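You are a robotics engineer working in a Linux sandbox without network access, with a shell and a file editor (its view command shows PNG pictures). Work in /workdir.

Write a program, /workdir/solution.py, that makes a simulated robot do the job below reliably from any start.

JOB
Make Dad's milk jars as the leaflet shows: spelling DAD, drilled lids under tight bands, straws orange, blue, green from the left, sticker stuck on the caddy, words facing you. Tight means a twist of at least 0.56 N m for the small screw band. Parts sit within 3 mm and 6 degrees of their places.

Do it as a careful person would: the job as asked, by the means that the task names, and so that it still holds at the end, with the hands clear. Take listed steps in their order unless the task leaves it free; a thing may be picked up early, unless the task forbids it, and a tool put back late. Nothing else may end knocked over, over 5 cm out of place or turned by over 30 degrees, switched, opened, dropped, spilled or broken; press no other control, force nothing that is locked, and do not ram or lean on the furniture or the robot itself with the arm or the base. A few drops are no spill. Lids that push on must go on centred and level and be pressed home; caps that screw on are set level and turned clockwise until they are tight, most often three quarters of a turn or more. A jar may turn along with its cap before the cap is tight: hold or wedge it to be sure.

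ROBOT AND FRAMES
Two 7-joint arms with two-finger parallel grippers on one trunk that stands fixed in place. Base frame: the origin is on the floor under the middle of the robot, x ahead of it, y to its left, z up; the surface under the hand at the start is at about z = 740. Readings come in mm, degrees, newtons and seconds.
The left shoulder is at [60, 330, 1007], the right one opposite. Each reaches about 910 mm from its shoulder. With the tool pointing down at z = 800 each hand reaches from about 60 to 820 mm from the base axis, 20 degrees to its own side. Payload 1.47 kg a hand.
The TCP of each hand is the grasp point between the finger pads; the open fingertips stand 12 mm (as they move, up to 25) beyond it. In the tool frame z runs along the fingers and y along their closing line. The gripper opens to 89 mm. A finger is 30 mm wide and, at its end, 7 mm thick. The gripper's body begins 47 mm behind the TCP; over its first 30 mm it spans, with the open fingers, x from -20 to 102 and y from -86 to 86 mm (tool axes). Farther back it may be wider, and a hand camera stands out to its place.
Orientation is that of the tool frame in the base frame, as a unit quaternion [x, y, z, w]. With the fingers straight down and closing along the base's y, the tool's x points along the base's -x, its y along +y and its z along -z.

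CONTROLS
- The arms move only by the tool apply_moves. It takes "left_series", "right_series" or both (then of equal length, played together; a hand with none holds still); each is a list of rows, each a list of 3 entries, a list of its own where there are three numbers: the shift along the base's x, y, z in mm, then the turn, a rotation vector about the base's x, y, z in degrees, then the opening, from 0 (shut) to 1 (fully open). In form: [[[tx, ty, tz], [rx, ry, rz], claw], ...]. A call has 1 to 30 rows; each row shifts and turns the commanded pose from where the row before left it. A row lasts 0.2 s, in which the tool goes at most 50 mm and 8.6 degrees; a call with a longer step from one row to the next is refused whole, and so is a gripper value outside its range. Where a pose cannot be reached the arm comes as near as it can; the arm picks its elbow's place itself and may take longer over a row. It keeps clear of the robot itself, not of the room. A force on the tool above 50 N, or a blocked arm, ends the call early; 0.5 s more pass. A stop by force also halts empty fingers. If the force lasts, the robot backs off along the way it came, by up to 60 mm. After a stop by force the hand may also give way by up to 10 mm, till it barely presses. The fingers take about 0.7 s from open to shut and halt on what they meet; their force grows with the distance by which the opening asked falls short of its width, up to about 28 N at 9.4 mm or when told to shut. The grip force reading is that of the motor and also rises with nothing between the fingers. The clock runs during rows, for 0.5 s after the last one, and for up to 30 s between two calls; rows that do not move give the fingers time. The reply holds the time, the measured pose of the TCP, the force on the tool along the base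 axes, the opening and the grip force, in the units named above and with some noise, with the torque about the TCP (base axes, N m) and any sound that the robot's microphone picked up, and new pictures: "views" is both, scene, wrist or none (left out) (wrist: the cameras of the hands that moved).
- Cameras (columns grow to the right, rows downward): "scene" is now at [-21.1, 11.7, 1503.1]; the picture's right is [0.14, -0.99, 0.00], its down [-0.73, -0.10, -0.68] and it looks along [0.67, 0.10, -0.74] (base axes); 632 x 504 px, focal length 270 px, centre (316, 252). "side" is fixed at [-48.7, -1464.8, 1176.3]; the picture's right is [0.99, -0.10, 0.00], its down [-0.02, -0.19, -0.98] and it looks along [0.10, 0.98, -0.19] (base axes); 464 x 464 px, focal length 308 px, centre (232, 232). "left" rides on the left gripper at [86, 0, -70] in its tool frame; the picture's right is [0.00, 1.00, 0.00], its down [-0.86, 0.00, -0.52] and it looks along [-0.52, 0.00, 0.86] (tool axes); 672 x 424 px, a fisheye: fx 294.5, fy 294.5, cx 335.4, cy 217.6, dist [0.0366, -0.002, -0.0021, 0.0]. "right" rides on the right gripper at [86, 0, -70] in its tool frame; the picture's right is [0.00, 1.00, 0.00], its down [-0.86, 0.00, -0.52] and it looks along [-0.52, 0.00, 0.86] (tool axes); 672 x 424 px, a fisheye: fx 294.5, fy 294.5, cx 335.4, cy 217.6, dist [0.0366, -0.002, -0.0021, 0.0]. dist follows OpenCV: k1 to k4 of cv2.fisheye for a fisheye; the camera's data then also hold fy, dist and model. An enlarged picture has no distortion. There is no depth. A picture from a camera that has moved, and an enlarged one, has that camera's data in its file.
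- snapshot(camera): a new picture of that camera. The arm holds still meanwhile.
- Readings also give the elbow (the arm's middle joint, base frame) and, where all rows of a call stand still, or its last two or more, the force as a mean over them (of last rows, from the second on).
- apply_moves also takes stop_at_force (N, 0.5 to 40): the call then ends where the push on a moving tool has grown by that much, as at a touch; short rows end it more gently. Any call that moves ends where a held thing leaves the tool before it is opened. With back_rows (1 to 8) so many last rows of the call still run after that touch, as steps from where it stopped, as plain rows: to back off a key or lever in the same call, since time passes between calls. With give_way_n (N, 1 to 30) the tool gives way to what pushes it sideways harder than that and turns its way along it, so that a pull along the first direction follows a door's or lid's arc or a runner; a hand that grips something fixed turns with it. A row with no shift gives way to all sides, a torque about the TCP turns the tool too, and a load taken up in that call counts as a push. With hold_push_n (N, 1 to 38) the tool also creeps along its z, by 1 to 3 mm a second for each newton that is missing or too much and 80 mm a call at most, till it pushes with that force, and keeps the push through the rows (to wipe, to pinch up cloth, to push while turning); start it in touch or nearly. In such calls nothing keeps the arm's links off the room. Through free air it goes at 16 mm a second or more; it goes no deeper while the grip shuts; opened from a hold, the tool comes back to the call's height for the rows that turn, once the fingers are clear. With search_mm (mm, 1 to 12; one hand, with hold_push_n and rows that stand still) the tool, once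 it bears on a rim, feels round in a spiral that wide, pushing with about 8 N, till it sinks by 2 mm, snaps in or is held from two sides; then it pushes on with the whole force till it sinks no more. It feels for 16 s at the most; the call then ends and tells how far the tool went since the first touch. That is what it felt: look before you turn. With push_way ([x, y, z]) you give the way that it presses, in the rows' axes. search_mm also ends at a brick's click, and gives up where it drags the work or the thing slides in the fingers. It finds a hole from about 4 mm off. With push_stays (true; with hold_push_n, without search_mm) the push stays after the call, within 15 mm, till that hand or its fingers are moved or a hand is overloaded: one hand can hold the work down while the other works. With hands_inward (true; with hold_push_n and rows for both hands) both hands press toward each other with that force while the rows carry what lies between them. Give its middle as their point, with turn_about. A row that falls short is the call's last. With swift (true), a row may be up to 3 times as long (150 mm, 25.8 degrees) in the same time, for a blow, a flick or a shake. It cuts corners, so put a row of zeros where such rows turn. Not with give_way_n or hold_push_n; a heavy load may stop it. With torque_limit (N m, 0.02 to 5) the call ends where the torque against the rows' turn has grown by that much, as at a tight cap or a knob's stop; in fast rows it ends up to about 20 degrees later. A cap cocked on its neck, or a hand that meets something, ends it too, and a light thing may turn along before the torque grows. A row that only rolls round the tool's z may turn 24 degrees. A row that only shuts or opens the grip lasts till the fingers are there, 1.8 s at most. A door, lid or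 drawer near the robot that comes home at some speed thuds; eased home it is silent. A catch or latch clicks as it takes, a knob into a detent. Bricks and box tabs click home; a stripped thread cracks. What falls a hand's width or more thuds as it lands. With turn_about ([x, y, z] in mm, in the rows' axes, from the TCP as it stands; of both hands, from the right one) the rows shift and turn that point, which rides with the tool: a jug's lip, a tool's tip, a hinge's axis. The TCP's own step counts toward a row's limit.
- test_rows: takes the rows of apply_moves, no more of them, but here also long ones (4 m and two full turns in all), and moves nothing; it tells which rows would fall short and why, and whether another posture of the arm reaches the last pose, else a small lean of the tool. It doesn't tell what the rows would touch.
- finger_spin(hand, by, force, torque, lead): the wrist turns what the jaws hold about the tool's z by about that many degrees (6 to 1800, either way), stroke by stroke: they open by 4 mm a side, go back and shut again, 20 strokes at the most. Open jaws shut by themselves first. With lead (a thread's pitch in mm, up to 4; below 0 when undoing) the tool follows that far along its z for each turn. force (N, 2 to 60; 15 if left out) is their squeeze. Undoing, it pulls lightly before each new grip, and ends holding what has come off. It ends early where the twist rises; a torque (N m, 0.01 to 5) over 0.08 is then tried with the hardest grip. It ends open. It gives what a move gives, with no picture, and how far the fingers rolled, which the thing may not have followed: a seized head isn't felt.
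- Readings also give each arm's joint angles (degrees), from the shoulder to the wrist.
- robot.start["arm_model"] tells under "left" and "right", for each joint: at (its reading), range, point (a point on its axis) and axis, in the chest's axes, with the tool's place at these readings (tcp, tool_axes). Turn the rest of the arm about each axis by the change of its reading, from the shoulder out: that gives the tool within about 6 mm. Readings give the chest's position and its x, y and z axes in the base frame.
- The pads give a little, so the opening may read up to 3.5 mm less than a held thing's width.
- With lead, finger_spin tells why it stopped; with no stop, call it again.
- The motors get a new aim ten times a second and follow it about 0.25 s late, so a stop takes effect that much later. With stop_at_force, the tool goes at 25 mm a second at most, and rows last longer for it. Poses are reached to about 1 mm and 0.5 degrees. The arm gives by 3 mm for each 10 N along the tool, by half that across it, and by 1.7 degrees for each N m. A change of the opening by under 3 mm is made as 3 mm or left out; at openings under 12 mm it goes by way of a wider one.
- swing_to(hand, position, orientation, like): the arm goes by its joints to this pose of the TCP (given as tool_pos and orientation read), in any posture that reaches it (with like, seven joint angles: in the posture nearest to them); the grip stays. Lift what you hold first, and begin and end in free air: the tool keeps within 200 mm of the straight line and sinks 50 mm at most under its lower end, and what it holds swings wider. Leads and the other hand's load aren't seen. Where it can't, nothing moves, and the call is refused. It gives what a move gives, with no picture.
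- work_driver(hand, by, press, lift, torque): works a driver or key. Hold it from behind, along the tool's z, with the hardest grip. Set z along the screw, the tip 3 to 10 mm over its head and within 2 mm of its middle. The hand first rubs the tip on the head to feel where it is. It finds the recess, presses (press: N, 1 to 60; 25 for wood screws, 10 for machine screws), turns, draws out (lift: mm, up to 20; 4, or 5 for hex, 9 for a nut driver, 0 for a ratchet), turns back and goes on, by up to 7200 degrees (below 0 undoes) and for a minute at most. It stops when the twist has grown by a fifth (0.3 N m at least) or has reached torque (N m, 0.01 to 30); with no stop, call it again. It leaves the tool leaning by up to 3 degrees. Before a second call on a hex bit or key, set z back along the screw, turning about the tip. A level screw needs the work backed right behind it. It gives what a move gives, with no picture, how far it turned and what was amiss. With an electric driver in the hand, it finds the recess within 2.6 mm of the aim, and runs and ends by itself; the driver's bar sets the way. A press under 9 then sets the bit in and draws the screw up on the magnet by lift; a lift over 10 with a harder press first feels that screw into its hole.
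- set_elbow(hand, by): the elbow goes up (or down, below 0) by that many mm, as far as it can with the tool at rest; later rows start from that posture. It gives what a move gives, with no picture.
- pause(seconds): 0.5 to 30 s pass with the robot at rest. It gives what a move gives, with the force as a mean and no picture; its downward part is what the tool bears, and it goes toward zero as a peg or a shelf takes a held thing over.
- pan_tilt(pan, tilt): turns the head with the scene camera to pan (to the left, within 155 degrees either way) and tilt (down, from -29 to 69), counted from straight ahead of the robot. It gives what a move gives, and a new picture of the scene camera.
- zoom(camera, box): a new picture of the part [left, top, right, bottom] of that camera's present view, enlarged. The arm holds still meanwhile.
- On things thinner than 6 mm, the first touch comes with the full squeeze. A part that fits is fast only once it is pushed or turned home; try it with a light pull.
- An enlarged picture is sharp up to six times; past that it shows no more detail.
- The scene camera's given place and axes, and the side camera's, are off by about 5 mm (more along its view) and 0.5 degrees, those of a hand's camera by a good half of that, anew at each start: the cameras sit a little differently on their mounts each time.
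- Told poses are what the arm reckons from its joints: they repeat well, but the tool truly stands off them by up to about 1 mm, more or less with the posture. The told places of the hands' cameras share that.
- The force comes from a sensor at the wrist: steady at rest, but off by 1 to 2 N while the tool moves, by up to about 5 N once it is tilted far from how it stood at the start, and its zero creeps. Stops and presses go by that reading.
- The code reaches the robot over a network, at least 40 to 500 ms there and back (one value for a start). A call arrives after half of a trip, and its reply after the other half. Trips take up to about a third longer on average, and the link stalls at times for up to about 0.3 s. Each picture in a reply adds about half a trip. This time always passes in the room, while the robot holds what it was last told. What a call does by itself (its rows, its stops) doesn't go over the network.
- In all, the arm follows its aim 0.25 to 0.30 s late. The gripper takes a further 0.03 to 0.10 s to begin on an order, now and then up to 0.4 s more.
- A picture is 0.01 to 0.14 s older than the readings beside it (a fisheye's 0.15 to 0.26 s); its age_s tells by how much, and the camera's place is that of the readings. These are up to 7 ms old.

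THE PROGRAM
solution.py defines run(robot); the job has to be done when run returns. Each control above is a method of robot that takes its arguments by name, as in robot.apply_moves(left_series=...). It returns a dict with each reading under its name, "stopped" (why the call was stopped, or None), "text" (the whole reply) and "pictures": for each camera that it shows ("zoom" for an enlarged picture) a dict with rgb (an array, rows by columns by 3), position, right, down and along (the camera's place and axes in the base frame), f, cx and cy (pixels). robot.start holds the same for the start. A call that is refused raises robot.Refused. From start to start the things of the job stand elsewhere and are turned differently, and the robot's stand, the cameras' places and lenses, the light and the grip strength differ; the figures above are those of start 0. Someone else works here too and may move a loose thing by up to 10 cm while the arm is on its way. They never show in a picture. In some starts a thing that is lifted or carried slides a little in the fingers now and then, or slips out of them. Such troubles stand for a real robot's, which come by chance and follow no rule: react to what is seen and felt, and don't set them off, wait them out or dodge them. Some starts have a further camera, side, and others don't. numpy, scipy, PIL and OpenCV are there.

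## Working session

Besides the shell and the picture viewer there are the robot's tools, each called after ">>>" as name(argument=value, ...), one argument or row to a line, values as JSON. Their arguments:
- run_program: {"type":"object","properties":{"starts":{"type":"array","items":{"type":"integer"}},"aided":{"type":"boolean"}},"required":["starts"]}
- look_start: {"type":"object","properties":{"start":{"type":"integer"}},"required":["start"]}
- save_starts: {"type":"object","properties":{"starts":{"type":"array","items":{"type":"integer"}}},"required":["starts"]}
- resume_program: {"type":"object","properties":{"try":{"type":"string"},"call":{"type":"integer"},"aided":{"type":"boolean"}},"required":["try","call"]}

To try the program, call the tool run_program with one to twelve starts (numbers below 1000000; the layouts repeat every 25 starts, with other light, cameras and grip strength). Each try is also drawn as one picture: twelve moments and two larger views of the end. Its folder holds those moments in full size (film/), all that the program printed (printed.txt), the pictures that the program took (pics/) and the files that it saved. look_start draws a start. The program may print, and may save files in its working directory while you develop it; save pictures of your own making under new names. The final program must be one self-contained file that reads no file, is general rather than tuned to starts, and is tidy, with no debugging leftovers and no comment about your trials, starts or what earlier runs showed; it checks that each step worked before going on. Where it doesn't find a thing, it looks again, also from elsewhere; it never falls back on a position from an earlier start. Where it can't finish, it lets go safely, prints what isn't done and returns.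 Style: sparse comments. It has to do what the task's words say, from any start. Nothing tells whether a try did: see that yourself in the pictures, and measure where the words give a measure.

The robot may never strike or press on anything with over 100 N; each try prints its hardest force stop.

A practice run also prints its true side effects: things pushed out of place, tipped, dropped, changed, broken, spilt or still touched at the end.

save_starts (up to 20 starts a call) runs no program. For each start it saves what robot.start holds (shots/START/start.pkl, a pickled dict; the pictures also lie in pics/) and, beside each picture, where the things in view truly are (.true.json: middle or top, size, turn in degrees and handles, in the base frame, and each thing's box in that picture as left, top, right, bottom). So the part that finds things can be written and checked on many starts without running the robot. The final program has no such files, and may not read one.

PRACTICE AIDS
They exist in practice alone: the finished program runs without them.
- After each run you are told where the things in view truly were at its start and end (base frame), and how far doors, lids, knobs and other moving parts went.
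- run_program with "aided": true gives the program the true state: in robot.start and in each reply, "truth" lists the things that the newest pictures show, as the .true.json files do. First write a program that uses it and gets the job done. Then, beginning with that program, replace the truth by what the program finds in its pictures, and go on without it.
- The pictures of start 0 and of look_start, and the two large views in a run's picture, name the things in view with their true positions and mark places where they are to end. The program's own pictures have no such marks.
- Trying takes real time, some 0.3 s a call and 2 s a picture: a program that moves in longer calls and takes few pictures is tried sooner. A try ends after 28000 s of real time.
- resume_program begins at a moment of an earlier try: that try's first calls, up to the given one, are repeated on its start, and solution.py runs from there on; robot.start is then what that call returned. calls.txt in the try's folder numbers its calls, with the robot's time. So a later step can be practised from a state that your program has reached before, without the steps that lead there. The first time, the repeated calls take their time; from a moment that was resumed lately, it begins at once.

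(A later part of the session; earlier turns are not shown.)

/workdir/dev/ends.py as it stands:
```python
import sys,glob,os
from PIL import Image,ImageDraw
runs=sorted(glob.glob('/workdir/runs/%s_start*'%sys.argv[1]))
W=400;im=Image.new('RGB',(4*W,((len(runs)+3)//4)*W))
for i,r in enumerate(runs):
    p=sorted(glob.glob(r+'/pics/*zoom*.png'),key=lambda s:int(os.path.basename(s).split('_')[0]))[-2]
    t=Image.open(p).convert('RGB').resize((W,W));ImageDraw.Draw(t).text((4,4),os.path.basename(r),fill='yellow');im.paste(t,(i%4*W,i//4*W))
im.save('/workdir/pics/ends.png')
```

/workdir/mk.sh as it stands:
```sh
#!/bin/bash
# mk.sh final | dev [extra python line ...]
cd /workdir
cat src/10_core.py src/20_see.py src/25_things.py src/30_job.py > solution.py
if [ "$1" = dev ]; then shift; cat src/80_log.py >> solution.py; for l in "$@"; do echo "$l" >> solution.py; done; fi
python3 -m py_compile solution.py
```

```bash
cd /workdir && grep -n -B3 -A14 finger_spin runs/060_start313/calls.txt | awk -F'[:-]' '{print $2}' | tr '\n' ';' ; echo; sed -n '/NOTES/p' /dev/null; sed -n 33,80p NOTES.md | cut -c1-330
```

```text
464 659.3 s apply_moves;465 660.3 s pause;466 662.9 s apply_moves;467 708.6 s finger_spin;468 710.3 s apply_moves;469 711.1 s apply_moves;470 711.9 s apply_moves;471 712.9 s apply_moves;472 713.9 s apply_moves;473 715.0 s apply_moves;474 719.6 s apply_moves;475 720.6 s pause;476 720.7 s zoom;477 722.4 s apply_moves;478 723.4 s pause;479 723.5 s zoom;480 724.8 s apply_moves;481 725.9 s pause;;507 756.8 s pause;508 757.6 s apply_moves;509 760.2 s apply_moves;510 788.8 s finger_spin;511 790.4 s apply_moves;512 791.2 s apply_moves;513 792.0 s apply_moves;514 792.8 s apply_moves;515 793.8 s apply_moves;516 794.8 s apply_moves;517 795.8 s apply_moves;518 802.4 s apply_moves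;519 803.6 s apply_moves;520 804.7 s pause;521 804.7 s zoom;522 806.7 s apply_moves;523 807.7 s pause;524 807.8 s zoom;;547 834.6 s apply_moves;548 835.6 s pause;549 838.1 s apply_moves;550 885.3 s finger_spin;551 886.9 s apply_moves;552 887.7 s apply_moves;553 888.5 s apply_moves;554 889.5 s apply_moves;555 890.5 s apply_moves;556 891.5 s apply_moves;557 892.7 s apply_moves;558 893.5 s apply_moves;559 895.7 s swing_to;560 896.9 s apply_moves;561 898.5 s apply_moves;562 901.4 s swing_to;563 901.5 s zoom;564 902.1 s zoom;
```

```bash
cd /workdir && cmp solution.py dev/solution_059.py && cat > solution.py <<'E'
import numpy as np
def run(robot):
    s = robot.start
    print(s['text'].split('\n')[-4:], s['right_torque'], s['right_finger_gap'], s['right_tool_pos'])
    def truth():
        r = robot.snapshot(camera='scene')
        out = []
        for t in r.get('truth', []):
            if ('band' in t['name'] or 'mason' in t['name'] or 'caddy' in t['name']) and abs(t['centre'][1] + 6) < 20 and t['centre'][0] < 480:
                out.append((t['name'][-5:], t['yaw']))
        if len(out) < 3:
            r = robot.snapshot(camera='right')
            out = [(t['name'][-5:], t['yaw']) for t in r.get('truth', []) if ('band' in t['name'] or 'mason' in t['name'] or 'caddy' in t['name']) and abs(t['centre'][1] + 6) < 20 and t['centre'][0] < 480]
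        return out
    print(truth())
    r = robot.apply_moves(right_series=[[[0, 0, 0], [0, 0, 0], 0]])
    print('grip', r['right_torque'], r['right_gripper_force'], truth())
    for i in range(14):
        r = robot.apply_moves(right_series=[[[0, 0, 0], [0, 0, -1.5], 0]])
        r = robot.pause(seconds=0.5)
        print(i, r['right_torque'], r['right_contact_force'], truth())
E
```

```text
(no output)
```

>>> resume_program(
  try="060_start313",
  call=510,
  aided=true,
)

```text
start 313: the program ran to its end; ended at 818 s after 45 calls; force stops 0; side effects: sip band2 is still touched; sip caddy is still touched; picture: runs/061_start313/film.png
truly, at the start (base frame, mm): oak jar caddy middle [670.0, 9.0, 757.0], turned 178.0 degrees; small mason jar middle [581.0, 302.0, 793.0], turned -95.0 degrees; small drilled lid middle [653.0, -197.0, 759.0], turned -89.0 degrees; striped straw middle [744.0, 267.0, 825.0], turned -95.0 degrees; small mason jar middle [588.0, 208.0, 793.0], turned -95.0 degrees; small drilled lid middle [654.0, -289.0, 759.0], turned -89.0 degrees; striped straw middle [754.0, 387.0, 825.0], turned -95.0 degrees; small mason jar middle [556.0, 415.0, 793.0], turned 5.0 degrees; small drilled lid middle [655.0, -381.0, 759.0], turned -89.0 degrees; striped straw middle [749.0, 327.0, 825.0], turned -95.0 degrees; speech bubble sticker middle [564.0, -274.0, 786.0], turned -89.0 degrees; small screw band middle [740.0, -196.0, 753.0], turned -89.0 degrees; small screw band middle [742.0, -380.0, 753.0], turned -89.0 degrees; small screw band middle [741.0, -288.0, 753.0], turned -89.0 degrees
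truly, at the end (base frame, mm): oak jar caddy middle [427.0, -6.0, 757.0], turned -91.0 degrees; small mason jar middle [453.0, 68.0, 799.0], turned -91.0 degrees; small drilled lid middle [453.0, 68.0, 847.0], turned -87.0 degrees; striped straw middle [744.0, 267.0, 825.0], turned -95.0 degrees; small mason jar middle [453.0, -6.0, 800.0], turned -97.0 degrees; small drilled lid middle [453.0, -6.0, 847.0], turned -96.0 degrees; striped straw middle [754.0, 387.0, 825.0], turned -95.0 degrees; small mason jar middle [453.0, -80.0, 800.0], turned -90.0 degrees; small drilled lid middle [454.0, -79.0, 847.0], turned -90.0 degrees; striped straw middle [749.0, 327.0, 825.0], turned -95.0 degrees; speech bubble sticker middle [392.0, -6.0, 774.0], turned -91.0 degrees; small screw band middle [453.0, 68.0, 843.0], turned -95.0 degrees; small screw band middle [742.0, -380.0, 753.0], turned -89.0 degrees; small screw band middle [453.0, -6.0, 843.0], turned -96.0 degrees; jar tray middle [641.0, 296.0, 760.0], turned -95.0 degrees; lid tray middle [649.0, -292.0, 763.0], turned -89.0 degrees
['head pan, tilt: [0.0, 50.0]', 'fingers rolled: 355.0', 'strokes: 4', 'stopped: the twist at the wrist rose to the torque asked for'] [0.0, 0.06, -0.01] 75.1 [453.5, -4.6, 861.9]
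[('caddy', -90.0), ('n jar', -93.0), (' band', -92.0)]
grip [-0.01, 0.15, -0.01] 27.7 [('caddy', -90.0), ('n jar', -93.0), (' band', -92.0)]
0 [-0.06, -0.04, -0.01] [1.8, 0.0, 2.4] [('caddy', -90.0), ('n jar', -94.0), (' band', -93.0)]
1 [-0.06, 0.06, 0.09] [1.8, -0.2, 2.8] [('caddy', -90.0), ('n jar', -96.0), (' band', -95.0)]
2 [-0.02, 0.02, 0.47] [2.4, 0.3, 2.5] [('caddy', -90.0), ('n jar', -96.0), (' band', -95.0)]
3 [-0.04, -0.13, 0.58] [2.1, 0.1, 2.2] [('caddy', -90.0), ('n jar', -96.0), (' band', -95.0)]
4 [-0.02, -0.02, 0.57] [3.2, 1.2, 0.3] [('caddy', -90.0), ('n jar', -96.0), (' band', -96.0)]
5 [-0.03, 0.0, 0.53] [2.7, 0.6, 0.5] [('caddy', -90.0), ('n jar', -96.0), (' band', -96.0)]
6 [0.02, -0.03, 0.52] [2.9, 0.9, 0.1] [('caddy', -90.0), ('n jar', -96.0), (' band', -96.0)]
7 [0.01, 0.03, 0.45] [2.2, 0.1, 0.1] [('caddy', -90.0), ('n jar', -96.0), (' band', -96.0)]
8 [0.01, -0.02, 0.44] [2.1, 1.3, -0.3] [('caddy', -90.0), ('n jar', -96.0), (' band', -96.0)]
9 [0.04, 0.01, 0.37] [1.5, 0.9, -0.4] [('caddy', -90.0), ('n jar', -96.0), (' band', -96.0)]
10 [0.0, 0.04, 0.27] [1.3, 0.0, -0.3] [('caddy', -90.0), ('n jar', -96.0), (' band', -96.0)]
11 [-0.02, -0.04, 0.25] [1.9, -0.9, -0.2] [('caddy', -90.0), ('n jar', -96.0), (' band', -96.0)]
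12 [0.0, -0.02, 0.46] [2.1, 0.7, -0.3] [('caddy', -90.0), ('n jar', -96.0), (' band', -96.0)]
13 [0.01, -0.04, 0.51] [1.7, 0.2, -0.1] [('caddy', -91.0), ('n jar', -97.0), (' band', -96.0)]
```

```bash
cd /workdir && cat > solution.py <<'E'
import numpy as np
def run(robot):
    def truth():
        for cam in ('scene', 'right'):
            r = robot.snapshot(camera=cam)
            out = [(t['name'][-5:], t['yaw']) for t in r.get('truth', []) if ('band' in t['name'] or 'mason' in t['name'] or 'caddy' in t['name']) and abs(t['centre'][1] + 6) < 20 and t['centre'][0] < 480]
            if len(out) >= 3: break
        return out
    print(truth())
    r = robot.finger_spin(hand='right', by=-40, force=28, torque=1.2, lead=-4)
    print('undo', r['text'].split('\n')[-3:], truth())
    r = robot.apply_moves(right_series=[[[0, 0, 0], [0, 0, 0], 0]])
    for i in range(34):
        r = robot.apply_moves(right_series=[[[0, 0, 0], [0, 0, -2], 0]])
        print(i, r['right_torque'][2], truth())
    for k in range(2):
        r = robot.finger_spin(hand='right', by=90, force=20, torque=0.8, lead=4)
        print('spin', r['text'].split('\n')[-3:], truth())
E
```

```text
(no output)
```

>>> resume_program(
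  try="060_start313",
  call=510,
  aided=true,
)

```text
start 313: the program ran to its end; ended at 888 s after 76 calls; force stops 0; side effects: sip caddy is still touched; picture: runs/062_start313/film.png
truly, at the start (base frame, mm): oak jar caddy middle [670.0, 9.0, 757.0], turned 178.0 degrees; small mason jar middle [581.0, 302.0, 793.0], turned -95.0 degrees; small drilled lid middle [653.0, -197.0, 759.0], turned -89.0 degrees; striped straw middle [744.0, 267.0, 825.0], turned -95.0 degrees; small mason jar middle [588.0, 208.0, 793.0], turned -95.0 degrees; small drilled lid middle [654.0, -289.0, 759.0], turned -89.0 degrees; striped straw middle [754.0, 387.0, 825.0], turned -95.0 degrees; small mason jar middle [556.0, 415.0, 793.0], turned 5.0 degrees; small drilled lid middle [655.0, -381.0, 759.0], turned -89.0 degrees; striped straw middle [749.0, 327.0, 825.0], turned -95.0 degrees; speech bubble sticker middle [564.0, -274.0, 786.0], turned -89.0 degrees; small screw band middle [740.0, -196.0, 753.0], turned -89.0 degrees; small screw band middle [742.0, -380.0, 753.0], turned -89.0 degrees; small screw band middle [741.0, -288.0, 753.0], turned -89.0 degrees
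truly, at the end (base frame, mm): oak jar caddy middle [425.0, -7.0, 757.0], turned -92.0 degrees; small mason jar middle [452.0, 66.0, 799.0], turned -92.0 degrees; small drilled lid middle [453.0, 66.0, 847.0], turned -88.0 degrees; striped straw middle [744.0, 267.0, 825.0], turned -95.0 degrees; small mason jar middle [451.0, -8.0, 799.0], turned -98.0 degrees; small drilled lid middle [451.0, -8.0, 847.0], turned -99.0 degrees; striped straw middle [754.0, 387.0, 825.0], turned -95.0 degrees; small mason jar middle [449.0, -81.0, 800.0], turned -92.0 degrees; small drilled lid middle [450.0, -81.0, 847.0], turned -91.0 degrees; striped straw middle [749.0, 327.0, 825.0], turned -95.0 degrees; speech bubble sticker middle [390.0, -6.0, 774.0], turned -92.0 degrees; small screw band middle [452.0, 66.0, 843.0], turned -96.0 degrees; small screw band middle [742.0, -380.0, 753.0], turned -89.0 degrees; small screw band middle [451.0, -8.0, 843.0], turned -98.0 degrees; jar tray middle [641.0, 296.0, 760.0], turned -95.0 degrees; lid tray middle [649.0, -292.0, 763.0], turned -89.0 degrees
t: [0.0, 50.0]', 'fingers rolled: -40.0', 'strokes: 1'] [('caddy', -90.0), ('n jar', -84.0), (' band', -60.0)]
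0 0.01 [('caddy', -90.0), ('n jar', -85.0), (' band', -61.0)]
1 0.03 [('caddy', -90.0), ('n jar', -87.0), (' band', -63.0)]
2 0.02 [('caddy', -90.0), ('n jar', -87.0), (' band', -66.0)]
3 0.0 [('caddy', -90.0), ('n jar', -89.0), (' band', -68.0)]
4 0.01 [('caddy', -90.0), ('n jar', -90.0), (' band', -69.0)]
5 0.0 [('caddy', -90.0), ('n jar', -92.0), (' band', -72.0)]
6 0.03 [('caddy', -90.0), ('n jar', -94.0), (' band', -73.0)]
7 0.04 [('caddy', -90.0), ('n jar', -95.0), (' band', -76.0)]
8 0.02 [('caddy', -90.0), ('n jar', -95.0), (' band', -77.0)]
9 0.03 [('caddy', -90.0), ('n jar', -95.0), (' band', -79.0)]
10 0.04 [('caddy', -90.0), ('n jar', -95.0), (' band', -81.0)]
11 0.04 [('caddy', -90.0), ('n jar', -95.0), (' band', -83.0)]
12 0.04 [('caddy', -90.0), ('n jar', -95.0), (' band', -86.0)]
13 0.08 [('caddy', -90.0), ('n jar', -96.0), (' band', -87.0)]
14 0.17 [('caddy', -90.0), ('n jar', -96.0), (' band', -89.0)]
15 0.39 [('caddy', -90.0), ('n jar', -96.0), (' band', -91.0)]
16 0.53 [('caddy', -90.0), ('n jar', -96.0), (' band', -92.0)]
17 0.65 [('caddy', -90.0), ('n jar', -96.0), (' band', -93.0)]
18 0.75 [('caddy', -90.0), ('n jar', -96.0), (' band', -93.0)]
19 0.82 [('caddy', -90.0), ('n jar', -96.0), (' band', -94.0)]
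20 0.75 [('caddy', -91.0), ('n jar', -97.0), (' band', -94.0)]
21 0.64 [('caddy', -91.0), ('n jar', -97.0), (' band', -95.0)]
22 0.58 [('caddy', -91.0), ('n jar', -97.0), (' band', -95.0)]
23 0.53 [('caddy', -91.0), ('n jar', -97.0), (' band', -95.0)]
24 0.51 [('caddy', -91.0), ('n jar', -97.0), (' band', -95.0)]
25 0.42 [('caddy', -91.0), ('n jar', -97.0), (' band', -95.0)]
26 0.43 [('caddy', -91.0), ('n jar', -97.0), (' band', -95.0)]
27 0.29 [('caddy', -91.0), ('n jar', -97.0), (' band', -95.0)]
28 0.29 [('caddy', -91.0), ('n jar', -97.0), (' band', -95.0)]
29 0.57 [('caddy', -91.0), ('n jar', -97.0), (' band', -95.0)]
30 0.7 [('caddy', -91.0), ('n jar', -97.0), (' band', -95.0)]
31 0.78 [('caddy', -91.0), ('n jar', -97.0), (' band', -95.0)]
32 0.74 [('caddy', -91.0), ('n jar', -97.0), (' band', -96.0)]
33 0.64 [('caddy', -91.0), ('n jar', -97.0), (' band', -96.0)]
spin ['head pan, tilt: [0.0, 50.0]', 'fingers rolled: 90.0', 'strokes: 2'] [('caddy', -92.0), ('n jar', -97.0), (' band', -96.0)]
spin ['head pan, tilt: [0.0, 50.0]', 'fingers rolled: 90.0', 'strokes: 4'] [('caddy', -92.0), ('n jar', -98.0), (' band', -98.0)]
```

```bash
cd /workdir && ./mk.sh final && cmp solution.py dev/solution_059.py && echo restored
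```

```text
restored
```

>>> run_program(
  starts=[323,1331,2062,3419,4570,5686,6797,7808,8911,9140,10265,11374],
)

```text
start 323: the program ran to its end; ended at 1074 s after 704 calls; force stops 0; side effects: none; picture: runs/063_start323/film.png
truly, at the start (base frame, mm): oak jar caddy middle [585.0, 19.0, 757.0], turned -112.0 degrees; small mason jar middle [595.0, 320.0, 793.0], turned -90.0 degrees; small drilled lid middle [653.0, -197.0, 759.0], turned -90.0 degrees; striped straw middle [760.0, 300.0, 825.0], turned -90.0 degrees; small mason jar middle [610.0, 227.0, 793.0], turned -90.0 degrees; small drilled lid middle [652.0, -289.0, 759.0], turned -90.0 degrees; striped straw middle [760.0, 420.0, 825.0], turned -90.0 degrees; small mason jar middle [605.0, 413.0, 793.0], turned -90.0 degrees; small drilled lid middle [652.0, -381.0, 759.0], turned -90.0 degrees; striped straw middle [760.0, 360.0, 825.0], turned -90.0 degrees; speech bubble sticker middle [562.0, -272.0, 786.0], turned -90.0 degrees; small screw band middle [740.0, -197.0, 753.0], turned -90.0 degrees; small screw band middle [739.0, -381.0, 753.0], turned -90.0 degrees; small screw band middle [739.0, -289.0, 753.0], turned -90.0 degrees; lid tray middle [647.0, -292.0, 763.0], turned -90.0 degrees; jar tray middle [655.0, 320.0, 760.0], turned -90.0 degrees
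truly, at the end (base frame, mm): oak jar caddy middle [427.0, -6.0, 757.0], turned -91.0 degrees; small mason jar middle [451.0, -80.0, 799.0], turned -91.0 degrees; small drilled lid middle [453.0, 67.0, 847.0], turned -94.0 degrees; striped straw middle [454.0, 67.0, 832.0], turned -123.0 degrees; small mason jar middle [452.0, -7.0, 799.0], turned -91.0 degrees; small drilled lid middle [452.0, -80.0, 847.0], turned -92.0 degrees; striped straw middle [453.0, -8.0, 832.0], turned -124.0 degrees; small mason jar middle [453.0, 67.0, 799.0], turned -91.0 degrees; small drilled lid middle [452.0, -7.0, 847.0], turned -92.0 degrees; striped straw middle [452.0, -81.0, 832.0], turned -124.0 degrees; speech bubble sticker middle [391.0, -6.0, 774.0], turned -92.0 degrees; small screw band middle [452.0, -80.0, 843.0], turned -97.0 degrees; small screw band middle [453.0, 67.0, 843.0], turned -100.0 degrees; small screw band middle [452.0, -7.0, 843.0], turned -98.0 degrees

start 1331: the program ran to its end; ended at 1400 s after 816 calls; force stops 0; side effects: none; picture: runs/063_start1331/film.png
truly, at the start (base frame, mm): oak jar caddy middle [609.0, -78.0, 757.0], turned -85.0 degrees; small mason jar middle [595.0, 220.0, 793.0], turned -90.0 degrees; small drilled lid middle [656.0, -289.0, 759.0], turned -92.0 degrees; striped straw middle [760.0, 200.0, 825.0], turned -90.0 degrees; small mason jar middle [610.0, 127.0, 793.0], turned -90.0 degrees; small drilled lid middle [653.0, -381.0, 759.0], turned -92.0 degrees; striped straw middle [760.0, 320.0, 825.0], turned -90.0 degrees; small mason jar middle [577.0, 322.0, 793.0], turned 111.0 degrees; small drilled lid middle [650.0, -473.0, 759.0], turned -92.0 degrees; striped straw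 middle [760.0, 260.0, 825.0], turned -90.0 degrees; speech bubble sticker middle [563.0, -361.0, 786.0], turned -92.0 degrees; small screw band middle [743.0, -292.0, 753.0], turned -92.0 degrees; small screw band middle [737.0, -476.0, 753.0], turned -92.0 degrees; small screw band middle [740.0, -384.0, 753.0], turned -92.0 degrees; jar tray middle [655.0, 220.0, 760.0], turned -90.0 degrees; lid tray middle [648.0, -384.0, 763.0], turned -92.0 degrees
truly, at the end (base frame, mm): oak jar caddy middle [424.0, -8.0, 757.0], turned -92.0 degrees; small mason jar middle [451.0, 65.0, 799.0], turned -92.0 degrees; small drilled lid middle [447.0, -84.0, 847.0], turned -93.0 degrees; striped straw middle [452.0, 64.0, 832.0], turned -114.0 degrees; small mason jar middle [451.0, -10.0, 799.0], turned -92.0 degrees; small drilled lid middle [451.0, -10.0, 847.0], turned -93.0 degrees; striped straw middle [451.0, -10.0, 832.0], turned -124.0 degrees; small mason jar middle [447.0, -84.0, 799.0], turned -91.0 degrees; small drilled lid middle [451.0, 65.0, 847.0], turned -94.0 degrees; striped straw middle [447.0, -84.0, 832.0], turned -123.0 degrees; speech bubble sticker middle [390.0, -8.0, 774.0], turned -92.0 degrees; small screw band middle [447.0, -84.0, 843.0], turned -102.0 degrees; small screw band middle [451.0, 65.0, 843.0], turned -100.0 degrees; small screw band middle [451.0, -10.0, 843.0], turned -102.0 degrees; lid tray middle [648.0, -384.0, 763.0], turned -92.0 degrees
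turning the caddy to the front: the right hand was stopped: stopped in row 3 (right hand): the held thing left the tool; the commanded pose is now the measured one
turning the caddy to the front: the right hand was stopped: stopped in row 3 (right hand): the held thing left the tool; the commanded pose is now the measured one

start 2062: the program ran to its end; ended at 1217 s after 762 calls; force stops 0; side effects: none; picture: runs/063_start2062/film.png
truly, at the start (base frame, mm): oak jar caddy middle [633.0, -71.0, 757.0], turned -138.0 degrees; small mason jar middle [595.0, 220.0, 793.0], turned -90.0 degrees; small drilled lid middle [653.0, -290.0, 759.0], turned -89.0 degrees; striped straw middle [760.0, 200.0, 825.0], turned -90.0 degrees; small mason jar middle [610.0, 127.0, 793.0], turned -90.0 degrees; small drilled lid middle [655.0, -382.0, 759.0], turned -89.0 degrees; striped straw middle [760.0, 320.0, 825.0], turned -90.0 degrees; small mason jar middle [569.0, 292.0, 793.0], turned 3.0 degrees; small drilled lid middle [657.0, -474.0, 759.0], turned -89.0 degrees; striped straw middle [760.0, 260.0, 825.0], turned -90.0 degrees; speech bubble sticker middle [565.0, -368.0, 786.0], turned -89.0 degrees; small screw band middle [740.0, -288.0, 753.0], turned -89.0 degrees; small screw band middle [744.0, -472.0, 753.0], turned -89.0 degrees; small screw band middle [742.0, -380.0, 753.0], turned -89.0 degrees; jar tray middle [655.0, 220.0, 760.0], turned -90.0 degrees; lid tray middle [650.0, -385.0, 763.0], turned -89.0 degrees
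truly, at the end (base frame, mm): oak jar caddy middle [425.0, -7.0, 757.0], turned -91.0 degrees; small mason jar middle [448.0, -82.0, 799.0], turned -92.0 degrees; small drilled lid middle [454.0, 66.0, 847.0], turned -89.0 degrees; striped straw middle [454.0, 67.0, 832.0], turned -125.0 degrees; small mason jar middle [451.0, -8.0, 799.0], turned -91.0 degrees; small drilled lid middle [451.0, -7.0, 847.0], turned -89.0 degrees; striped straw middle [450.0, -7.0, 832.0], turned -123.0 degrees; small mason jar middle [453.0, 66.0, 799.0], turned -92.0 degrees; small drilled lid middle [448.0, -82.0, 847.0], turned -94.0 degrees; striped straw middle [448.0, -84.0, 832.0], turned -124.0 degrees; speech bubble sticker middle [391.0, -6.0, 774.0], turned -92.0 degrees; small screw band middle [454.0, 66.0, 843.0], turned -97.0 degrees; small screw band middle [448.0, -82.0, 843.0], turned -94.0 degrees; small screw band middle [451.0, -8.0, 843.0], turned -96.0 degrees; lid tray middle [646.0, -380.0, 763.0], turned -88.0 degrees
band 3: the band is not in the hand

start 3419: the program ran to its end; ended at 1491 s after 774 calls; force stops 0; side effects: none; picture: runs/063_start3419/film.png
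truly, at the start (base frame, mm): oak jar caddy middle [603.0, -78.0, 757.0], turned -95.0 degrees; small mason jar middle [594.0, 214.0, 793.0], turned -89.0 degrees; small drilled lid middle [659.0, -279.0, 759.0], turned -92.0 degrees; striped straw middle [760.0, 196.0, 825.0], turned -89.0 degrees; small mason jar middle [611.0, 122.0, 793.0], turned -89.0 degrees; small drilled lid middle [655.0, -371.0, 759.0], turned -92.0 degrees; striped straw middle [759.0, 316.0, 825.0], turned -89.0 degrees; small mason jar middle [603.0, 307.0, 793.0], turned -89.0 degrees; small drilled lid middle [652.0, -462.0, 759.0], turned -92.0 degrees; striped straw middle [759.0, 256.0, 825.0], turned -89.0 degrees; speech bubble sticker middle [565.0, -351.0, 786.0], turned -92.0 degrees; small screw band middle [746.0, -282.0, 753.0], turned -92.0 degrees; small screw band middle [739.0, -466.0, 753.0], turned -92.0 degrees; small screw band middle [742.0, -374.0, 753.0], turned -92.0 degrees
truly, at the end (base frame, mm): oak jar caddy middle [428.0, -6.0, 757.0], turned -90.0 degrees; small mason jar middle [452.0, -81.0, 799.0], turned -91.0 degrees; small drilled lid middle [452.0, -82.0, 847.0], turned -94.0 degrees; striped straw middle [453.0, 68.0, 832.0], turned -123.0 degrees; small mason jar middle [453.0, -7.0, 799.0], turned -90.0 degrees; small drilled lid middle [453.0, -7.0, 847.0], turned -95.0 degrees; striped straw middle [453.0, -7.0, 832.0], turned -123.0 degrees; small mason jar middle [453.0, 68.0, 799.0], turned -91.0 degrees; small drilled lid middle [453.0, 68.0, 847.0], turned -94.0 degrees; striped straw middle [452.0, -82.0, 832.0], turned -123.0 degrees; speech bubble sticker middle [395.0, -7.0, 774.0], turned -89.0 degrees; small screw band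 middle [453.0, -81.0, 843.0], turned -99.0 degrees; small screw band middle [453.0, 68.0, 843.0], turned -101.0 degrees; small screw band middle [453.0, -7.0, 843.0], turned -100.0 degrees; lid tray middle [649.0, -373.0, 763.0], turned -92.0 degrees
band 2: the band is not in the hand

start 4570: the program ran to its end; ended at 1074 s after 685 calls; force stops 0; side effects: none; picture: runs/063_start4570/film.png
truly, at the start (base frame, mm): oak jar caddy middle [549.0, 56.0, 757.0], turned 24.0 degrees; small mason jar middle [581.0, 349.0, 793.0], turned -92.0 degrees; small drilled lid middle [660.0, -135.0, 759.0], turned -90.0 degrees; striped straw middle [746.0, 325.0, 825.0], turned -92.0 degrees; small mason jar middle [594.0, 256.0, 793.0], turned -92.0 degrees; small drilled lid middle [660.0, -227.0, 759.0], turned -90.0 degrees; striped straw middle [749.0, 445.0, 825.0], turned -92.0 degrees; small mason jar middle [594.0, 442.0, 793.0], turned -92.0 degrees; small drilled lid middle [660.0, -319.0, 759.0], turned -90.0 degrees; striped straw middle [747.0, 385.0, 825.0], turned -92.0 degrees; speech bubble sticker middle [570.0, -210.0, 786.0], turned -90.0 degrees; small screw band middle [747.0, -135.0, 753.0], turned -90.0 degrees; small screw band middle [747.0, -319.0, 753.0], turned -90.0 degrees; small screw band middle [747.0, -227.0, 753.0], turned -90.0 degrees; lid tray middle [655.0, -230.0, 763.0], turned -90.0 degrees; jar tray middle [641.0, 348.0, 760.0], turned -92.0 degrees
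truly, at the end (base frame, mm): oak jar caddy middle [428.0, -5.0, 757.0], turned -91.0 degrees; small mason jar middle [452.0, -80.0, 799.0], turned -90.0 degrees; small drilled lid middle [454.0, 68.0, 847.0], turned -92.0 degrees; striped straw middle [453.0, 68.0, 832.0], turned -125.0 degrees; small mason jar middle [454.0, -5.0, 799.0], turned -91.0 degrees; small drilled lid middle [454.0, -5.0, 847.0], turned -90.0 degrees; striped straw middle [455.0, -5.0, 832.0], turned -126.0 degrees; small mason jar middle [454.0, 68.0, 799.0], turned -91.0 degrees; small drilled lid middle [453.0, -80.0, 847.0], turned -88.0 degrees; striped straw middle [453.0, -80.0, 832.0], turned -125.0 degrees; speech bubble sticker middle [393.0, -4.0, 774.0], turned -92.0 degrees; small screw band middle [453.0, -80.0, 843.0], turned -95.0 degrees; small screw band middle [454.0, 68.0, 843.0], turned -101.0 degrees; small screw band middle [454.0, -5.0, 843.0], turned -98.0 degrees

start 5686: the program ran to its end; ended at 1190 s after 713 calls; force stops 0; side effects: none; picture: runs/063_start5686/film.png
truly, at the start (base frame, mm): oak jar caddy middle [559.0, 34.0, 757.0], turned -169.0 degrees; small mason jar middle [595.0, 320.0, 793.0], turned -90.0 degrees; small drilled lid middle [662.0, -179.0, 759.0], turned -90.0 degrees; striped straw middle [760.0, 300.0, 825.0], turned -90.0 degrees; small mason jar middle [610.0, 227.0, 793.0], turned -90.0 degrees; small drilled lid middle [662.0, -271.0, 759.0], turned -90.0 degrees; striped straw middle [760.0, 420.0, 825.0], turned -90.0 degrees; small mason jar middle [572.0, 497.0, 787.0], turned -1.0 degrees; small drilled lid middle [661.0, -363.0, 759.0], turned -90.0 degrees; striped straw middle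 [760.0, 360.0, 825.0], turned -90.0 degrees; speech bubble sticker middle [571.0, -254.0, 786.0], turned -90.0 degrees; small screw band middle [749.0, -179.0, 753.0], turned -90.0 degrees; small screw band middle [748.0, -363.0, 753.0], turned -90.0 degrees; small screw band middle [749.0, -271.0, 753.0], turned -90.0 degrees; jar tray middle [655.0, 320.0, 760.0], turned -90.0 degrees
truly, at the end (base frame, mm): oak jar caddy middle [427.0, -6.0, 757.0], turned -91.0 degrees; small mason jar middle [455.0, 67.0, 799.0], turned -91.0 degrees; small drilled lid middle [455.0, 67.0, 847.0], turned -91.0 degrees; striped straw middle [456.0, 67.0, 832.0], turned -123.0 degrees; small mason jar middle [453.0, -6.0, 799.0], turned -90.0 degrees; small drilled lid middle [452.0, -81.0, 847.0], turned -90.0 degrees; striped straw middle [453.0, -6.0, 832.0], turned -123.0 degrees; small mason jar middle [452.0, -80.0, 799.0], turned -91.0 degrees; small drilled lid middle [453.0, -6.0, 847.0], turned -90.0 degrees; striped straw middle [453.0, -81.0, 832.0], turned -123.0 degrees; speech bubble sticker middle [392.0, -5.0, 774.0], turned -92.0 degrees; small screw band middle [452.0, -80.0, 843.0], turned -100.0 degrees; small screw band middle [455.0, 67.0, 843.0], turned -96.0 degrees; small screw band middle [454.0, -6.0, 843.0], turned -97.0 degrees

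start 6797: the program ran to its end; ended at 1073 s after 682 calls; force stops 0; side effects: none; picture: runs/063_start6797/film.png
truly, at the start (base frame, mm): oak jar caddy middle [658.0, 38.0, 757.0], turned 162.0 degrees; small mason jar middle [595.0, 320.0, 793.0], turned -90.0 degrees; small drilled lid middle [660.0, -185.0, 759.0], turned -90.0 degrees; striped straw middle [760.0, 300.0, 825.0], turned -90.0 degrees; small mason jar middle [610.0, 227.0, 793.0], turned -90.0 degrees; small drilled lid middle [660.0, -277.0, 759.0], turned -90.0 degrees; striped straw middle [760.0, 420.0, 825.0], turned -90.0 degrees; small mason jar middle [586.0, 432.0, 793.0], turned -124.0 degrees; small drilled lid middle [660.0, -369.0, 759.0], turned -90.0 degrees; striped straw middle [760.0, 360.0, 825.0], turned -90.0 degrees; speech bubble sticker middle [570.0, -261.0, 786.0], turned -90.0 degrees; small screw band middle [747.0, -185.0, 753.0], turned -90.0 degrees; small screw band middle [747.0, -369.0, 753.0], turned -90.0 degrees; small screw band middle [747.0, -277.0, 753.0], turned -90.0 degrees; lid tray middle [655.0, -280.0, 763.0], turned -90.0 degrees; jar tray middle [655.0, 320.0, 760.0], turned -90.0 degrees
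truly, at the end (base frame, mm): oak jar caddy middle [427.0, -5.0, 757.0], turned -90.0 degrees; small mason jar middle [453.0, 68.0, 799.0], turned -91.0 degrees; small drilled lid middle [453.0, 68.0, 847.0], turned -92.0 degrees; striped straw middle [454.0, 68.0, 832.0], turned -124.0 degrees; small mason jar middle [454.0, -6.0, 799.0], turned -90.0 degrees; small drilled lid middle [453.0, -78.0, 847.0], turned -75.0 degrees; striped straw middle [454.0, -6.0, 832.0], turned -124.0 degrees; small mason jar middle [452.0, -78.0, 799.0], turned -91.0 degrees; small drilled lid middle [454.0, -6.0, 847.0], turned -90.0 degrees; striped straw middle [453.0, -78.0, 832.0], turned -124.0 degrees; speech bubble sticker middle [392.0, -5.0, 774.0], turned -91.0 degrees; small screw band middle [452.0, -78.0, 843.0], turned -98.0 degrees; small screw band middle [453.0, 68.0, 843.0], turned -97.0 degrees; small screw band middle [454.0, -6.0, 843.0], turned -97.0 degrees

start 7808: the program ran to its end; ended at 1113 s after 699 calls; force stops 0; side effects: none; picture: runs/063_start7808/film.png
truly, at the start (base frame, mm): oak jar caddy middle [614.0, 29.0, 757.0], turned 169.0 degrees; small mason jar middle [584.0, 311.0, 793.0], turned -86.0 degrees; small drilled lid middle [659.0, -189.0, 759.0], turned -92.0 degrees; striped straw middle [750.0, 302.0, 825.0], turned -86.0 degrees; small mason jar middle [605.0, 219.0, 793.0], turned -86.0 degrees; small drilled lid middle [656.0, -281.0, 759.0], turned -92.0 degrees; striped straw middle [743.0, 421.0, 825.0], turned -86.0 degrees; small mason jar middle [588.0, 404.0, 793.0], turned -86.0 degrees; small drilled lid middle [654.0, -373.0, 759.0], turned -92.0 degrees; striped straw middle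 [746.0, 362.0, 825.0], turned -86.0 degrees; speech bubble sticker middle [566.0, -262.0, 786.0], turned -92.0 degrees; small screw band middle [746.0, -191.0, 753.0], turned -92.0 degrees; small screw band middle [741.0, -375.0, 753.0], turned -92.0 degrees; small screw band middle [743.0, -283.0, 753.0], turned -92.0 degrees; jar tray middle [644.0, 315.0, 760.0], turned -86.0 degrees
truly, at the end (base frame, mm): oak jar caddy middle [426.0, -8.0, 757.0], turned -91.0 degrees; small mason jar middle [451.0, -83.0, 799.0], turned -90.0 degrees; small drilled lid middle [451.0, -83.0, 847.0], turned -96.0 degrees; striped straw middle [454.0, 66.0, 832.0], turned -121.0 degrees; small mason jar middle [451.0, -8.0, 799.0], turned -91.0 degrees; small drilled lid middle [451.0, -8.0, 847.0], turned -90.0 degrees; striped straw middle [452.0, -8.0, 832.0], turned -119.0 degrees; small mason jar middle [453.0, 66.0, 799.0], turned -91.0 degrees; small drilled lid middle [453.0, 66.0, 847.0], turned -92.0 degrees; striped straw middle [451.0, -84.0, 832.0], turned -120.0 degrees; speech bubble sticker middle [391.0, -7.0, 774.0], turned -91.0 degrees; small screw band middle [451.0, -83.0, 843.0], turned -102.0 degrees; small screw band middle [453.0, 66.0, 843.0], turned -100.0 degrees; small screw band middle [451.0, -8.0, 843.0], turned -99.0 degrees
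jar 3: the jar has slipped

start 8911: the program ran to its end; ended at 1228 s after 731 calls; force stops 0; side effects: none; picture: runs/063_start8911/film.png
truly, at the start (base frame, mm): oak jar caddy middle [559.0, 34.0, 757.0], turned -169.0 degrees; small mason jar middle [595.0, 320.0, 793.0], turned -90.0 degrees; small drilled lid middle [662.0, -179.0, 759.0], turned -90.0 degrees; striped straw middle [760.0, 300.0, 825.0], turned -90.0 degrees; small mason jar middle [610.0, 227.0, 793.0], turned -90.0 degrees; small drilled lid middle [662.0, -271.0, 759.0], turned -90.0 degrees; striped straw middle [760.0, 420.0, 825.0], turned -90.0 degrees; small mason jar middle [572.0, 497.0, 787.0], turned -1.0 degrees; small drilled lid middle [661.0, -363.0, 759.0], turned -90.0 degrees; striped straw middle [760.0, 360.0, 825.0], turned -90.0 degrees; speech bubble sticker middle [571.0, -254.0, 786.0], turned -90.0 degrees; small screw band middle [749.0, -179.0, 753.0], turned -90.0 degrees; small screw band middle [748.0, -363.0, 753.0], turned -90.0 degrees; small screw band middle [749.0, -271.0, 753.0], turned -90.0 degrees; lid tray middle [657.0, -274.0, 763.0], turned -90.0 degrees
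truly, at the end (base frame, mm): oak jar caddy middle [428.0, -5.0, 757.0], turned -91.0 degrees; small mason jar middle [455.0, 68.0, 799.0], turned -91.0 degrees; small drilled lid middle [452.0, -81.0, 847.0], turned -96.0 degrees; striped straw middle [455.0, 68.0, 832.0], turned -123.0 degrees; small mason jar middle [453.0, -5.0, 799.0], turned -91.0 degrees; small drilled lid middle [453.0, -5.0, 847.0], turned -91.0 degrees; striped straw middle [453.0, -5.0, 832.0], turned -123.0 degrees; small mason jar middle [452.0, -81.0, 799.0], turned -91.0 degrees; small drilled lid middle [455.0, 68.0, 847.0], turned -91.0 degrees; striped straw middle [452.0, -81.0, 832.0], turned -124.0 degrees; speech bubble sticker middle [394.0, -5.0, 774.0], turned -90.0 degrees; small screw band middle [455.0, 68.0, 843.0], turned -97.0 degrees; small screw band middle [453.0, -5.0, 843.0], turned -97.0 degrees; small screw band middle [452.0, -81.0, 843.0], turned -99.0 degrees

start 9140: the program ran to its end; ended at 1121 s after 687 calls; force stops 0; side effects: none; picture: runs/063_start9140/film.png
truly, at the start (base frame, mm): oak jar caddy middle [600.0, 5.0, 757.0], turned 6.0 degrees; small mason jar middle [589.0, 312.0, 793.0], turned -89.0 degrees; small drilled lid middle [648.0, -188.0, 759.0], turned -92.0 degrees; striped straw middle [754.0, 296.0, 825.0], turned -89.0 degrees; small mason jar middle [606.0, 220.0, 793.0], turned -89.0 degrees; small drilled lid middle [645.0, -280.0, 759.0], turned -92.0 degrees; striped straw middle [752.0, 416.0, 825.0], turned -89.0 degrees; small mason jar middle [556.0, 396.0, 793.0], turned 145.0 degrees; small drilled lid middle [643.0, -372.0, 759.0], turned -92.0 degrees; striped straw middle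 [753.0, 356.0, 825.0], turned -89.0 degrees; speech bubble sticker middle [555.0, -260.0, 786.0], turned -92.0 degrees; small screw band middle [735.0, -191.0, 753.0], turned -92.0 degrees; small screw band middle [730.0, -374.0, 753.0], turned -92.0 degrees; small screw band middle [732.0, -282.0, 753.0], turned -92.0 degrees; jar tray middle [649.0, 313.0, 760.0], turned -89.0 degrees; lid tray middle [640.0, -283.0, 763.0], turned -92.0 degrees
truly, at the end (base frame, mm): oak jar caddy middle [427.0, -7.0, 757.0], turned -90.0 degrees; small mason jar middle [453.0, 66.0, 799.0], turned -90.0 degrees; small drilled lid middle [453.0, -81.0, 847.0], turned -93.0 degrees; striped straw middle [455.0, 67.0, 832.0], turned -115.0 degrees; small mason jar middle [452.0, -7.0, 799.0], turned -90.0 degrees; small drilled lid middle [452.0, -7.0, 847.0], turned -93.0 degrees; striped straw middle [452.0, -7.0, 832.0], turned -123.0 degrees; small mason jar middle [453.0, -81.0, 799.0], turned -90.0 degrees; small drilled lid middle [454.0, 66.0, 847.0], turned -92.0 degrees; striped straw middle [452.0, -81.0, 832.0], turned -122.0 degrees; speech bubble sticker middle [394.0, -8.0, 774.0], turned -92.0 degrees; small screw band middle [452.0, -7.0, 843.0], turned -99.0 degrees; small screw band middle [453.0, -81.0, 843.0], turned -101.0 degrees; small screw band middle [454.0, 66.0, 843.0], turned -97.0 degrees

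start 10265: the program ran to its end; ended at 1121 s after 691 calls; force stops 0; side effects: none; picture: runs/063_start10265/film.png
truly, at the start (base frame, mm): oak jar caddy middle [600.0, 5.0, 757.0], turned 6.0 degrees; small mason jar middle [589.0, 312.0, 793.0], turned -89.0 degrees; small drilled lid middle [648.0, -188.0, 759.0], turned -92.0 degrees; striped straw middle [754.0, 296.0, 825.0], turned -89.0 degrees; small mason jar middle [606.0, 220.0, 793.0], turned -89.0 degrees; small drilled lid middle [645.0, -280.0, 759.0], turned -92.0 degrees; striped straw middle [752.0, 416.0, 825.0], turned -89.0 degrees; small mason jar middle [556.0, 396.0, 793.0], turned 145.0 degrees; small drilled lid middle [643.0, -372.0, 759.0], turned -92.0 degrees; striped straw middle [753.0, 356.0, 825.0], turned -89.0 degrees; speech bubble sticker middle [555.0, -260.0, 786.0], turned -92.0 degrees; small screw band middle [735.0, -191.0, 753.0], turned -92.0 degrees; small screw band middle [730.0, -374.0, 753.0], turned -92.0 degrees; small screw band middle [732.0, -282.0, 753.0], turned -92.0 degrees; lid tray middle [640.0, -283.0, 763.0], turned -92.0 degrees
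truly, at the end (base frame, mm): oak jar caddy middle [426.0, -7.0, 757.0], turned -91.0 degrees; small mason jar middle [452.0, 67.0, 799.0], turned -91.0 degrees; small drilled lid middle [451.0, -82.0, 847.0], turned -93.0 degrees; striped straw middle [452.0, 68.0, 832.0], turned -122.0 degrees; small mason jar middle [451.0, -7.0, 799.0], turned -91.0 degrees; small drilled lid middle [451.0, -7.0, 847.0], turned -92.0 degrees; striped straw middle [452.0, -7.0, 832.0], turned -122.0 degrees; small mason jar middle [451.0, -82.0, 799.0], turned -91.0 degrees; small drilled lid middle [452.0, 67.0, 847.0], turned -93.0 degrees; striped straw middle [451.0, -82.0, 832.0], turned -122.0 degrees; speech bubble sticker middle [391.0, -7.0, 774.0], turned -91.0 degrees; small screw band middle [451.0, -82.0, 843.0], turned -102.0 degrees; small screw band middle [452.0, 67.0, 843.0], turned -105.0 degrees; small screw band middle [452.0, -7.0, 843.0], turned -99.0 degrees

start 11374: the program ran to its end; ended at 1243 s after 769 calls; force stops 0; side effects: none; picture: runs/063_start11374/film.png
truly, at the start (base frame, mm): oak jar caddy middle [649.0, 13.0, 757.0], turned 175.0 degrees; small mason jar middle [589.0, 327.0, 793.0], turned -91.0 degrees; small drilled lid middle [654.0, -185.0, 759.0], turned -96.0 degrees; striped straw middle [753.0, 304.0, 825.0], turned -91.0 degrees; small mason jar middle [602.0, 234.0, 793.0], turned -91.0 degrees; small drilled lid middle [644.0, -277.0, 759.0], turned -96.0 degrees; striped straw middle [756.0, 423.0, 825.0], turned -91.0 degrees; small mason jar middle [548.0, 441.0, 793.0], turned -62.0 degrees; small drilled lid middle [634.0, -368.0, 759.0], turned -96.0 degrees; striped straw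 middle [754.0, 364.0, 825.0], turned -91.0 degrees; speech bubble sticker middle [556.0, -251.0, 786.0], turned -96.0 degrees; small screw band middle [740.0, -194.0, 753.0], turned -96.0 degrees; small screw band middle [721.0, -377.0, 753.0], turned -96.0 degrees; small screw band middle [731.0, -286.0, 753.0], turned -96.0 degrees; jar tray middle [649.0, 326.0, 760.0], turned -91.0 degrees
truly, at the end (base frame, mm): oak jar caddy middle [423.0, -8.0, 757.0], turned -93.0 degrees; small mason jar middle [452.0, 64.0, 799.0], turned -92.0 degrees; small drilled lid middle [444.0, -83.0, 847.0], turned -99.0 degrees; striped straw middle [453.0, 64.0, 832.0], turned -124.0 degrees; small mason jar middle [448.0, -9.0, 799.0], turned -92.0 degrees; small drilled lid middle [448.0, -8.0, 847.0], turned -100.0 degrees; striped straw middle [448.0, -9.0, 832.0], turned -125.0 degrees; small mason jar middle [444.0, -83.0, 799.0], turned -92.0 degrees; small drilled lid middle [453.0, 64.0, 847.0], turned -99.0 degrees; striped straw middle [445.0, -82.0, 832.0], turned -125.0 degrees; speech bubble sticker middle [389.0, -6.0, 774.0], turned -93.0 degrees; small screw band middle [448.0, -9.0, 843.0], turned -107.0 degrees; small screw band middle [444.0, -83.0, 843.0], turned -106.0 degrees; small screw band middle [453.0, 64.0, 843.0], turned -103.0 degrees
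```

```bash
cd /workdir && cmp solution.py dev/solution_059.py && echo same && python3 dev/ends.py 063 && python3 -c "
from PIL import Image
im=Image.open('pics/ends.png'); im.resize((1200,900)).save('pics/ends_s.png')"; cd runs; for r in 063_start1331 063_start2062 063_start3419; do echo $r; python3 - <<E
L=[l.split() for l in open('$r/calls.txt')]
c={'apply_moves':'m','pause':'.','zoom':'Z','swing_to':'S','finger_spin':'F','snapshot':'P','pan_tilt':'T'}
s=''.join(c.get(l[-1],'?') for l in L)
print(s[:125] if '1331' in '$r' else s[s.index('F')-60:s.rindex('F')+5])
E
done; sed -n 18,100p 063_start1331/calls.txt | awk '{printf "%s:%s:%s ",$1,$2,substr($4,1,1)}'; ls 063_start1331/pics | grep png | head -45 | tr '\n' ' '
```

```text
same
063_start1331
PPTSmm.ZmSmm.ZmSSZZZSmm.Zm.ZmmmmSmmSZZZSmm.Zm.ZmmmmSmmSZZZSmm.Zm.Zmmmmmmmmm.ZSZZZSm.ZmSm.ZSmm.mmZm.m.mmmm.mmmmm.Z.Zm.Zm.Zm.mm
063_start2062
.ZSZZZSmm.Zm.Zmmm.m.mmZZZSm.Zm.Zm.m.m.m.m.Zmmmmm.Zm.Zm.m.m.mFmmmmmmm.Zm.Zm.m.m.m.m.Zmm.mmm.Zm.Zm.m.mFmmmmmmmmm.Zm.Zm.m.m.mm.mmmSmmSZZZSmm.Zm.Zmmm.mmSm.ZSZZZSm.Zm.Zm.Zm.m.m.m.Zmmmmm.Zm.Zm.m.m.mmFmmmm
063_start3419
mmm.ZSZZZSmm.Zm.Zmmm.mmZZZSm.Zm.Zm.m.m.mm.m.Zmm.mmmm.Zm.Zm.mFmmmmmmm.Zm.Zm.m.m.mm.mmmSmmSZZZSmm.Zm.Zmmm.m.m.mmSm.ZSZZZSm.Zm.Zm.Zm.m.m.m.m.Zmmmmm.Zm.Zm.mmm.m.m.mmm.m.m.mFmmmmmmmm.Zm.Zm.m.m.Zmmmmm.Zm.Zm.m.m.mmFmmmm
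18:31.8:z 19:32.8:z 20:33.7:z 21:37.7:s 22:39.1:a 23:40.4:a 24:41.7:p 25:42.0:z 26:43.9:a 27:45.2:p 28:45.5:z 29:49.2:a 30:51.4:a 31:53.3:a 32:55.5:a 33:56.6:s 34:58.0:a 35:59.9:a 36:63.3:s 37:63.6:z 38:64.6:z 39:65.6:z 40:69.5:s 41:71.2:a 42:72.4:a 43:73.7:p 44:74.0:z 45:76.0:a 46:77.3:p 47:77.6:z 48:81.3:a 49:83.2:a 50:84.9:a 51:86.4:a 52:87.5:s 53:88.9:a 54:90.8:a 55:94.2:s 56:94.6:z 57:95.6:z 58:96.6:z 59:100.7:s 60:102.4:a 61:103.6:a 62:104.9:p 63:105.3:z 64:107.2:a 65:108.5:p 66:108.8:z 67:112.5:a 68:114.5:a 69:115.9:a 70:119.0:a 71:120.6:a 72:123.0:a 73:124.2:a 74:125.8:a 75:127.3:a 76:128.6:p 77:128.9:z 78:132.2:s 79:132.5:z 80:133.4:z 81:134.1:z 82:137.1:s 83:139.3:a 84:140.6:p 85:140.9:z 86:143.8:a 87:147.5:s 88:149.0:a 89:150.3:p 90:150.6:z 91:154.2:s 92:157.8:a 93:159.2:a 94:160.5:p 95:162.8:a 96:165.3:a 97:165.6:z 98:167.1:a 99:168.4:p 100:170.9:a 000_left.png 000_right.png 000_scene.png 000_side.png 001_left.png 002_right.png 003_scene.png 009_zoom.png 017_zoom.png 022_zoom.png 023_zoom.png 025_zoom.png 031_zoom.png 035_zoom.png 047_zoom.png 048_zoom.png 049_zoom.png 055_zoom.png 059_zoom.png 071_zoom.png 072_zoom.png 073_zoom.png 079_zoom.png 083_zoom.png 097_zoom.png 099_zoom.png 100_zoom.png 101_zoom.png 106_zoom.png 112_zoom.png 121_zoom.png 140_zoom.png 142_zoom.png 146_zoom.png 149_zoom.png 191_zoom.png 192_zoom.png 194_zoom.png 195_zoom.png 196_zoom.png 201_zoom.png 204_zoom.png 207_zoom.png 211_zoom.png 214_zoom.png 
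```

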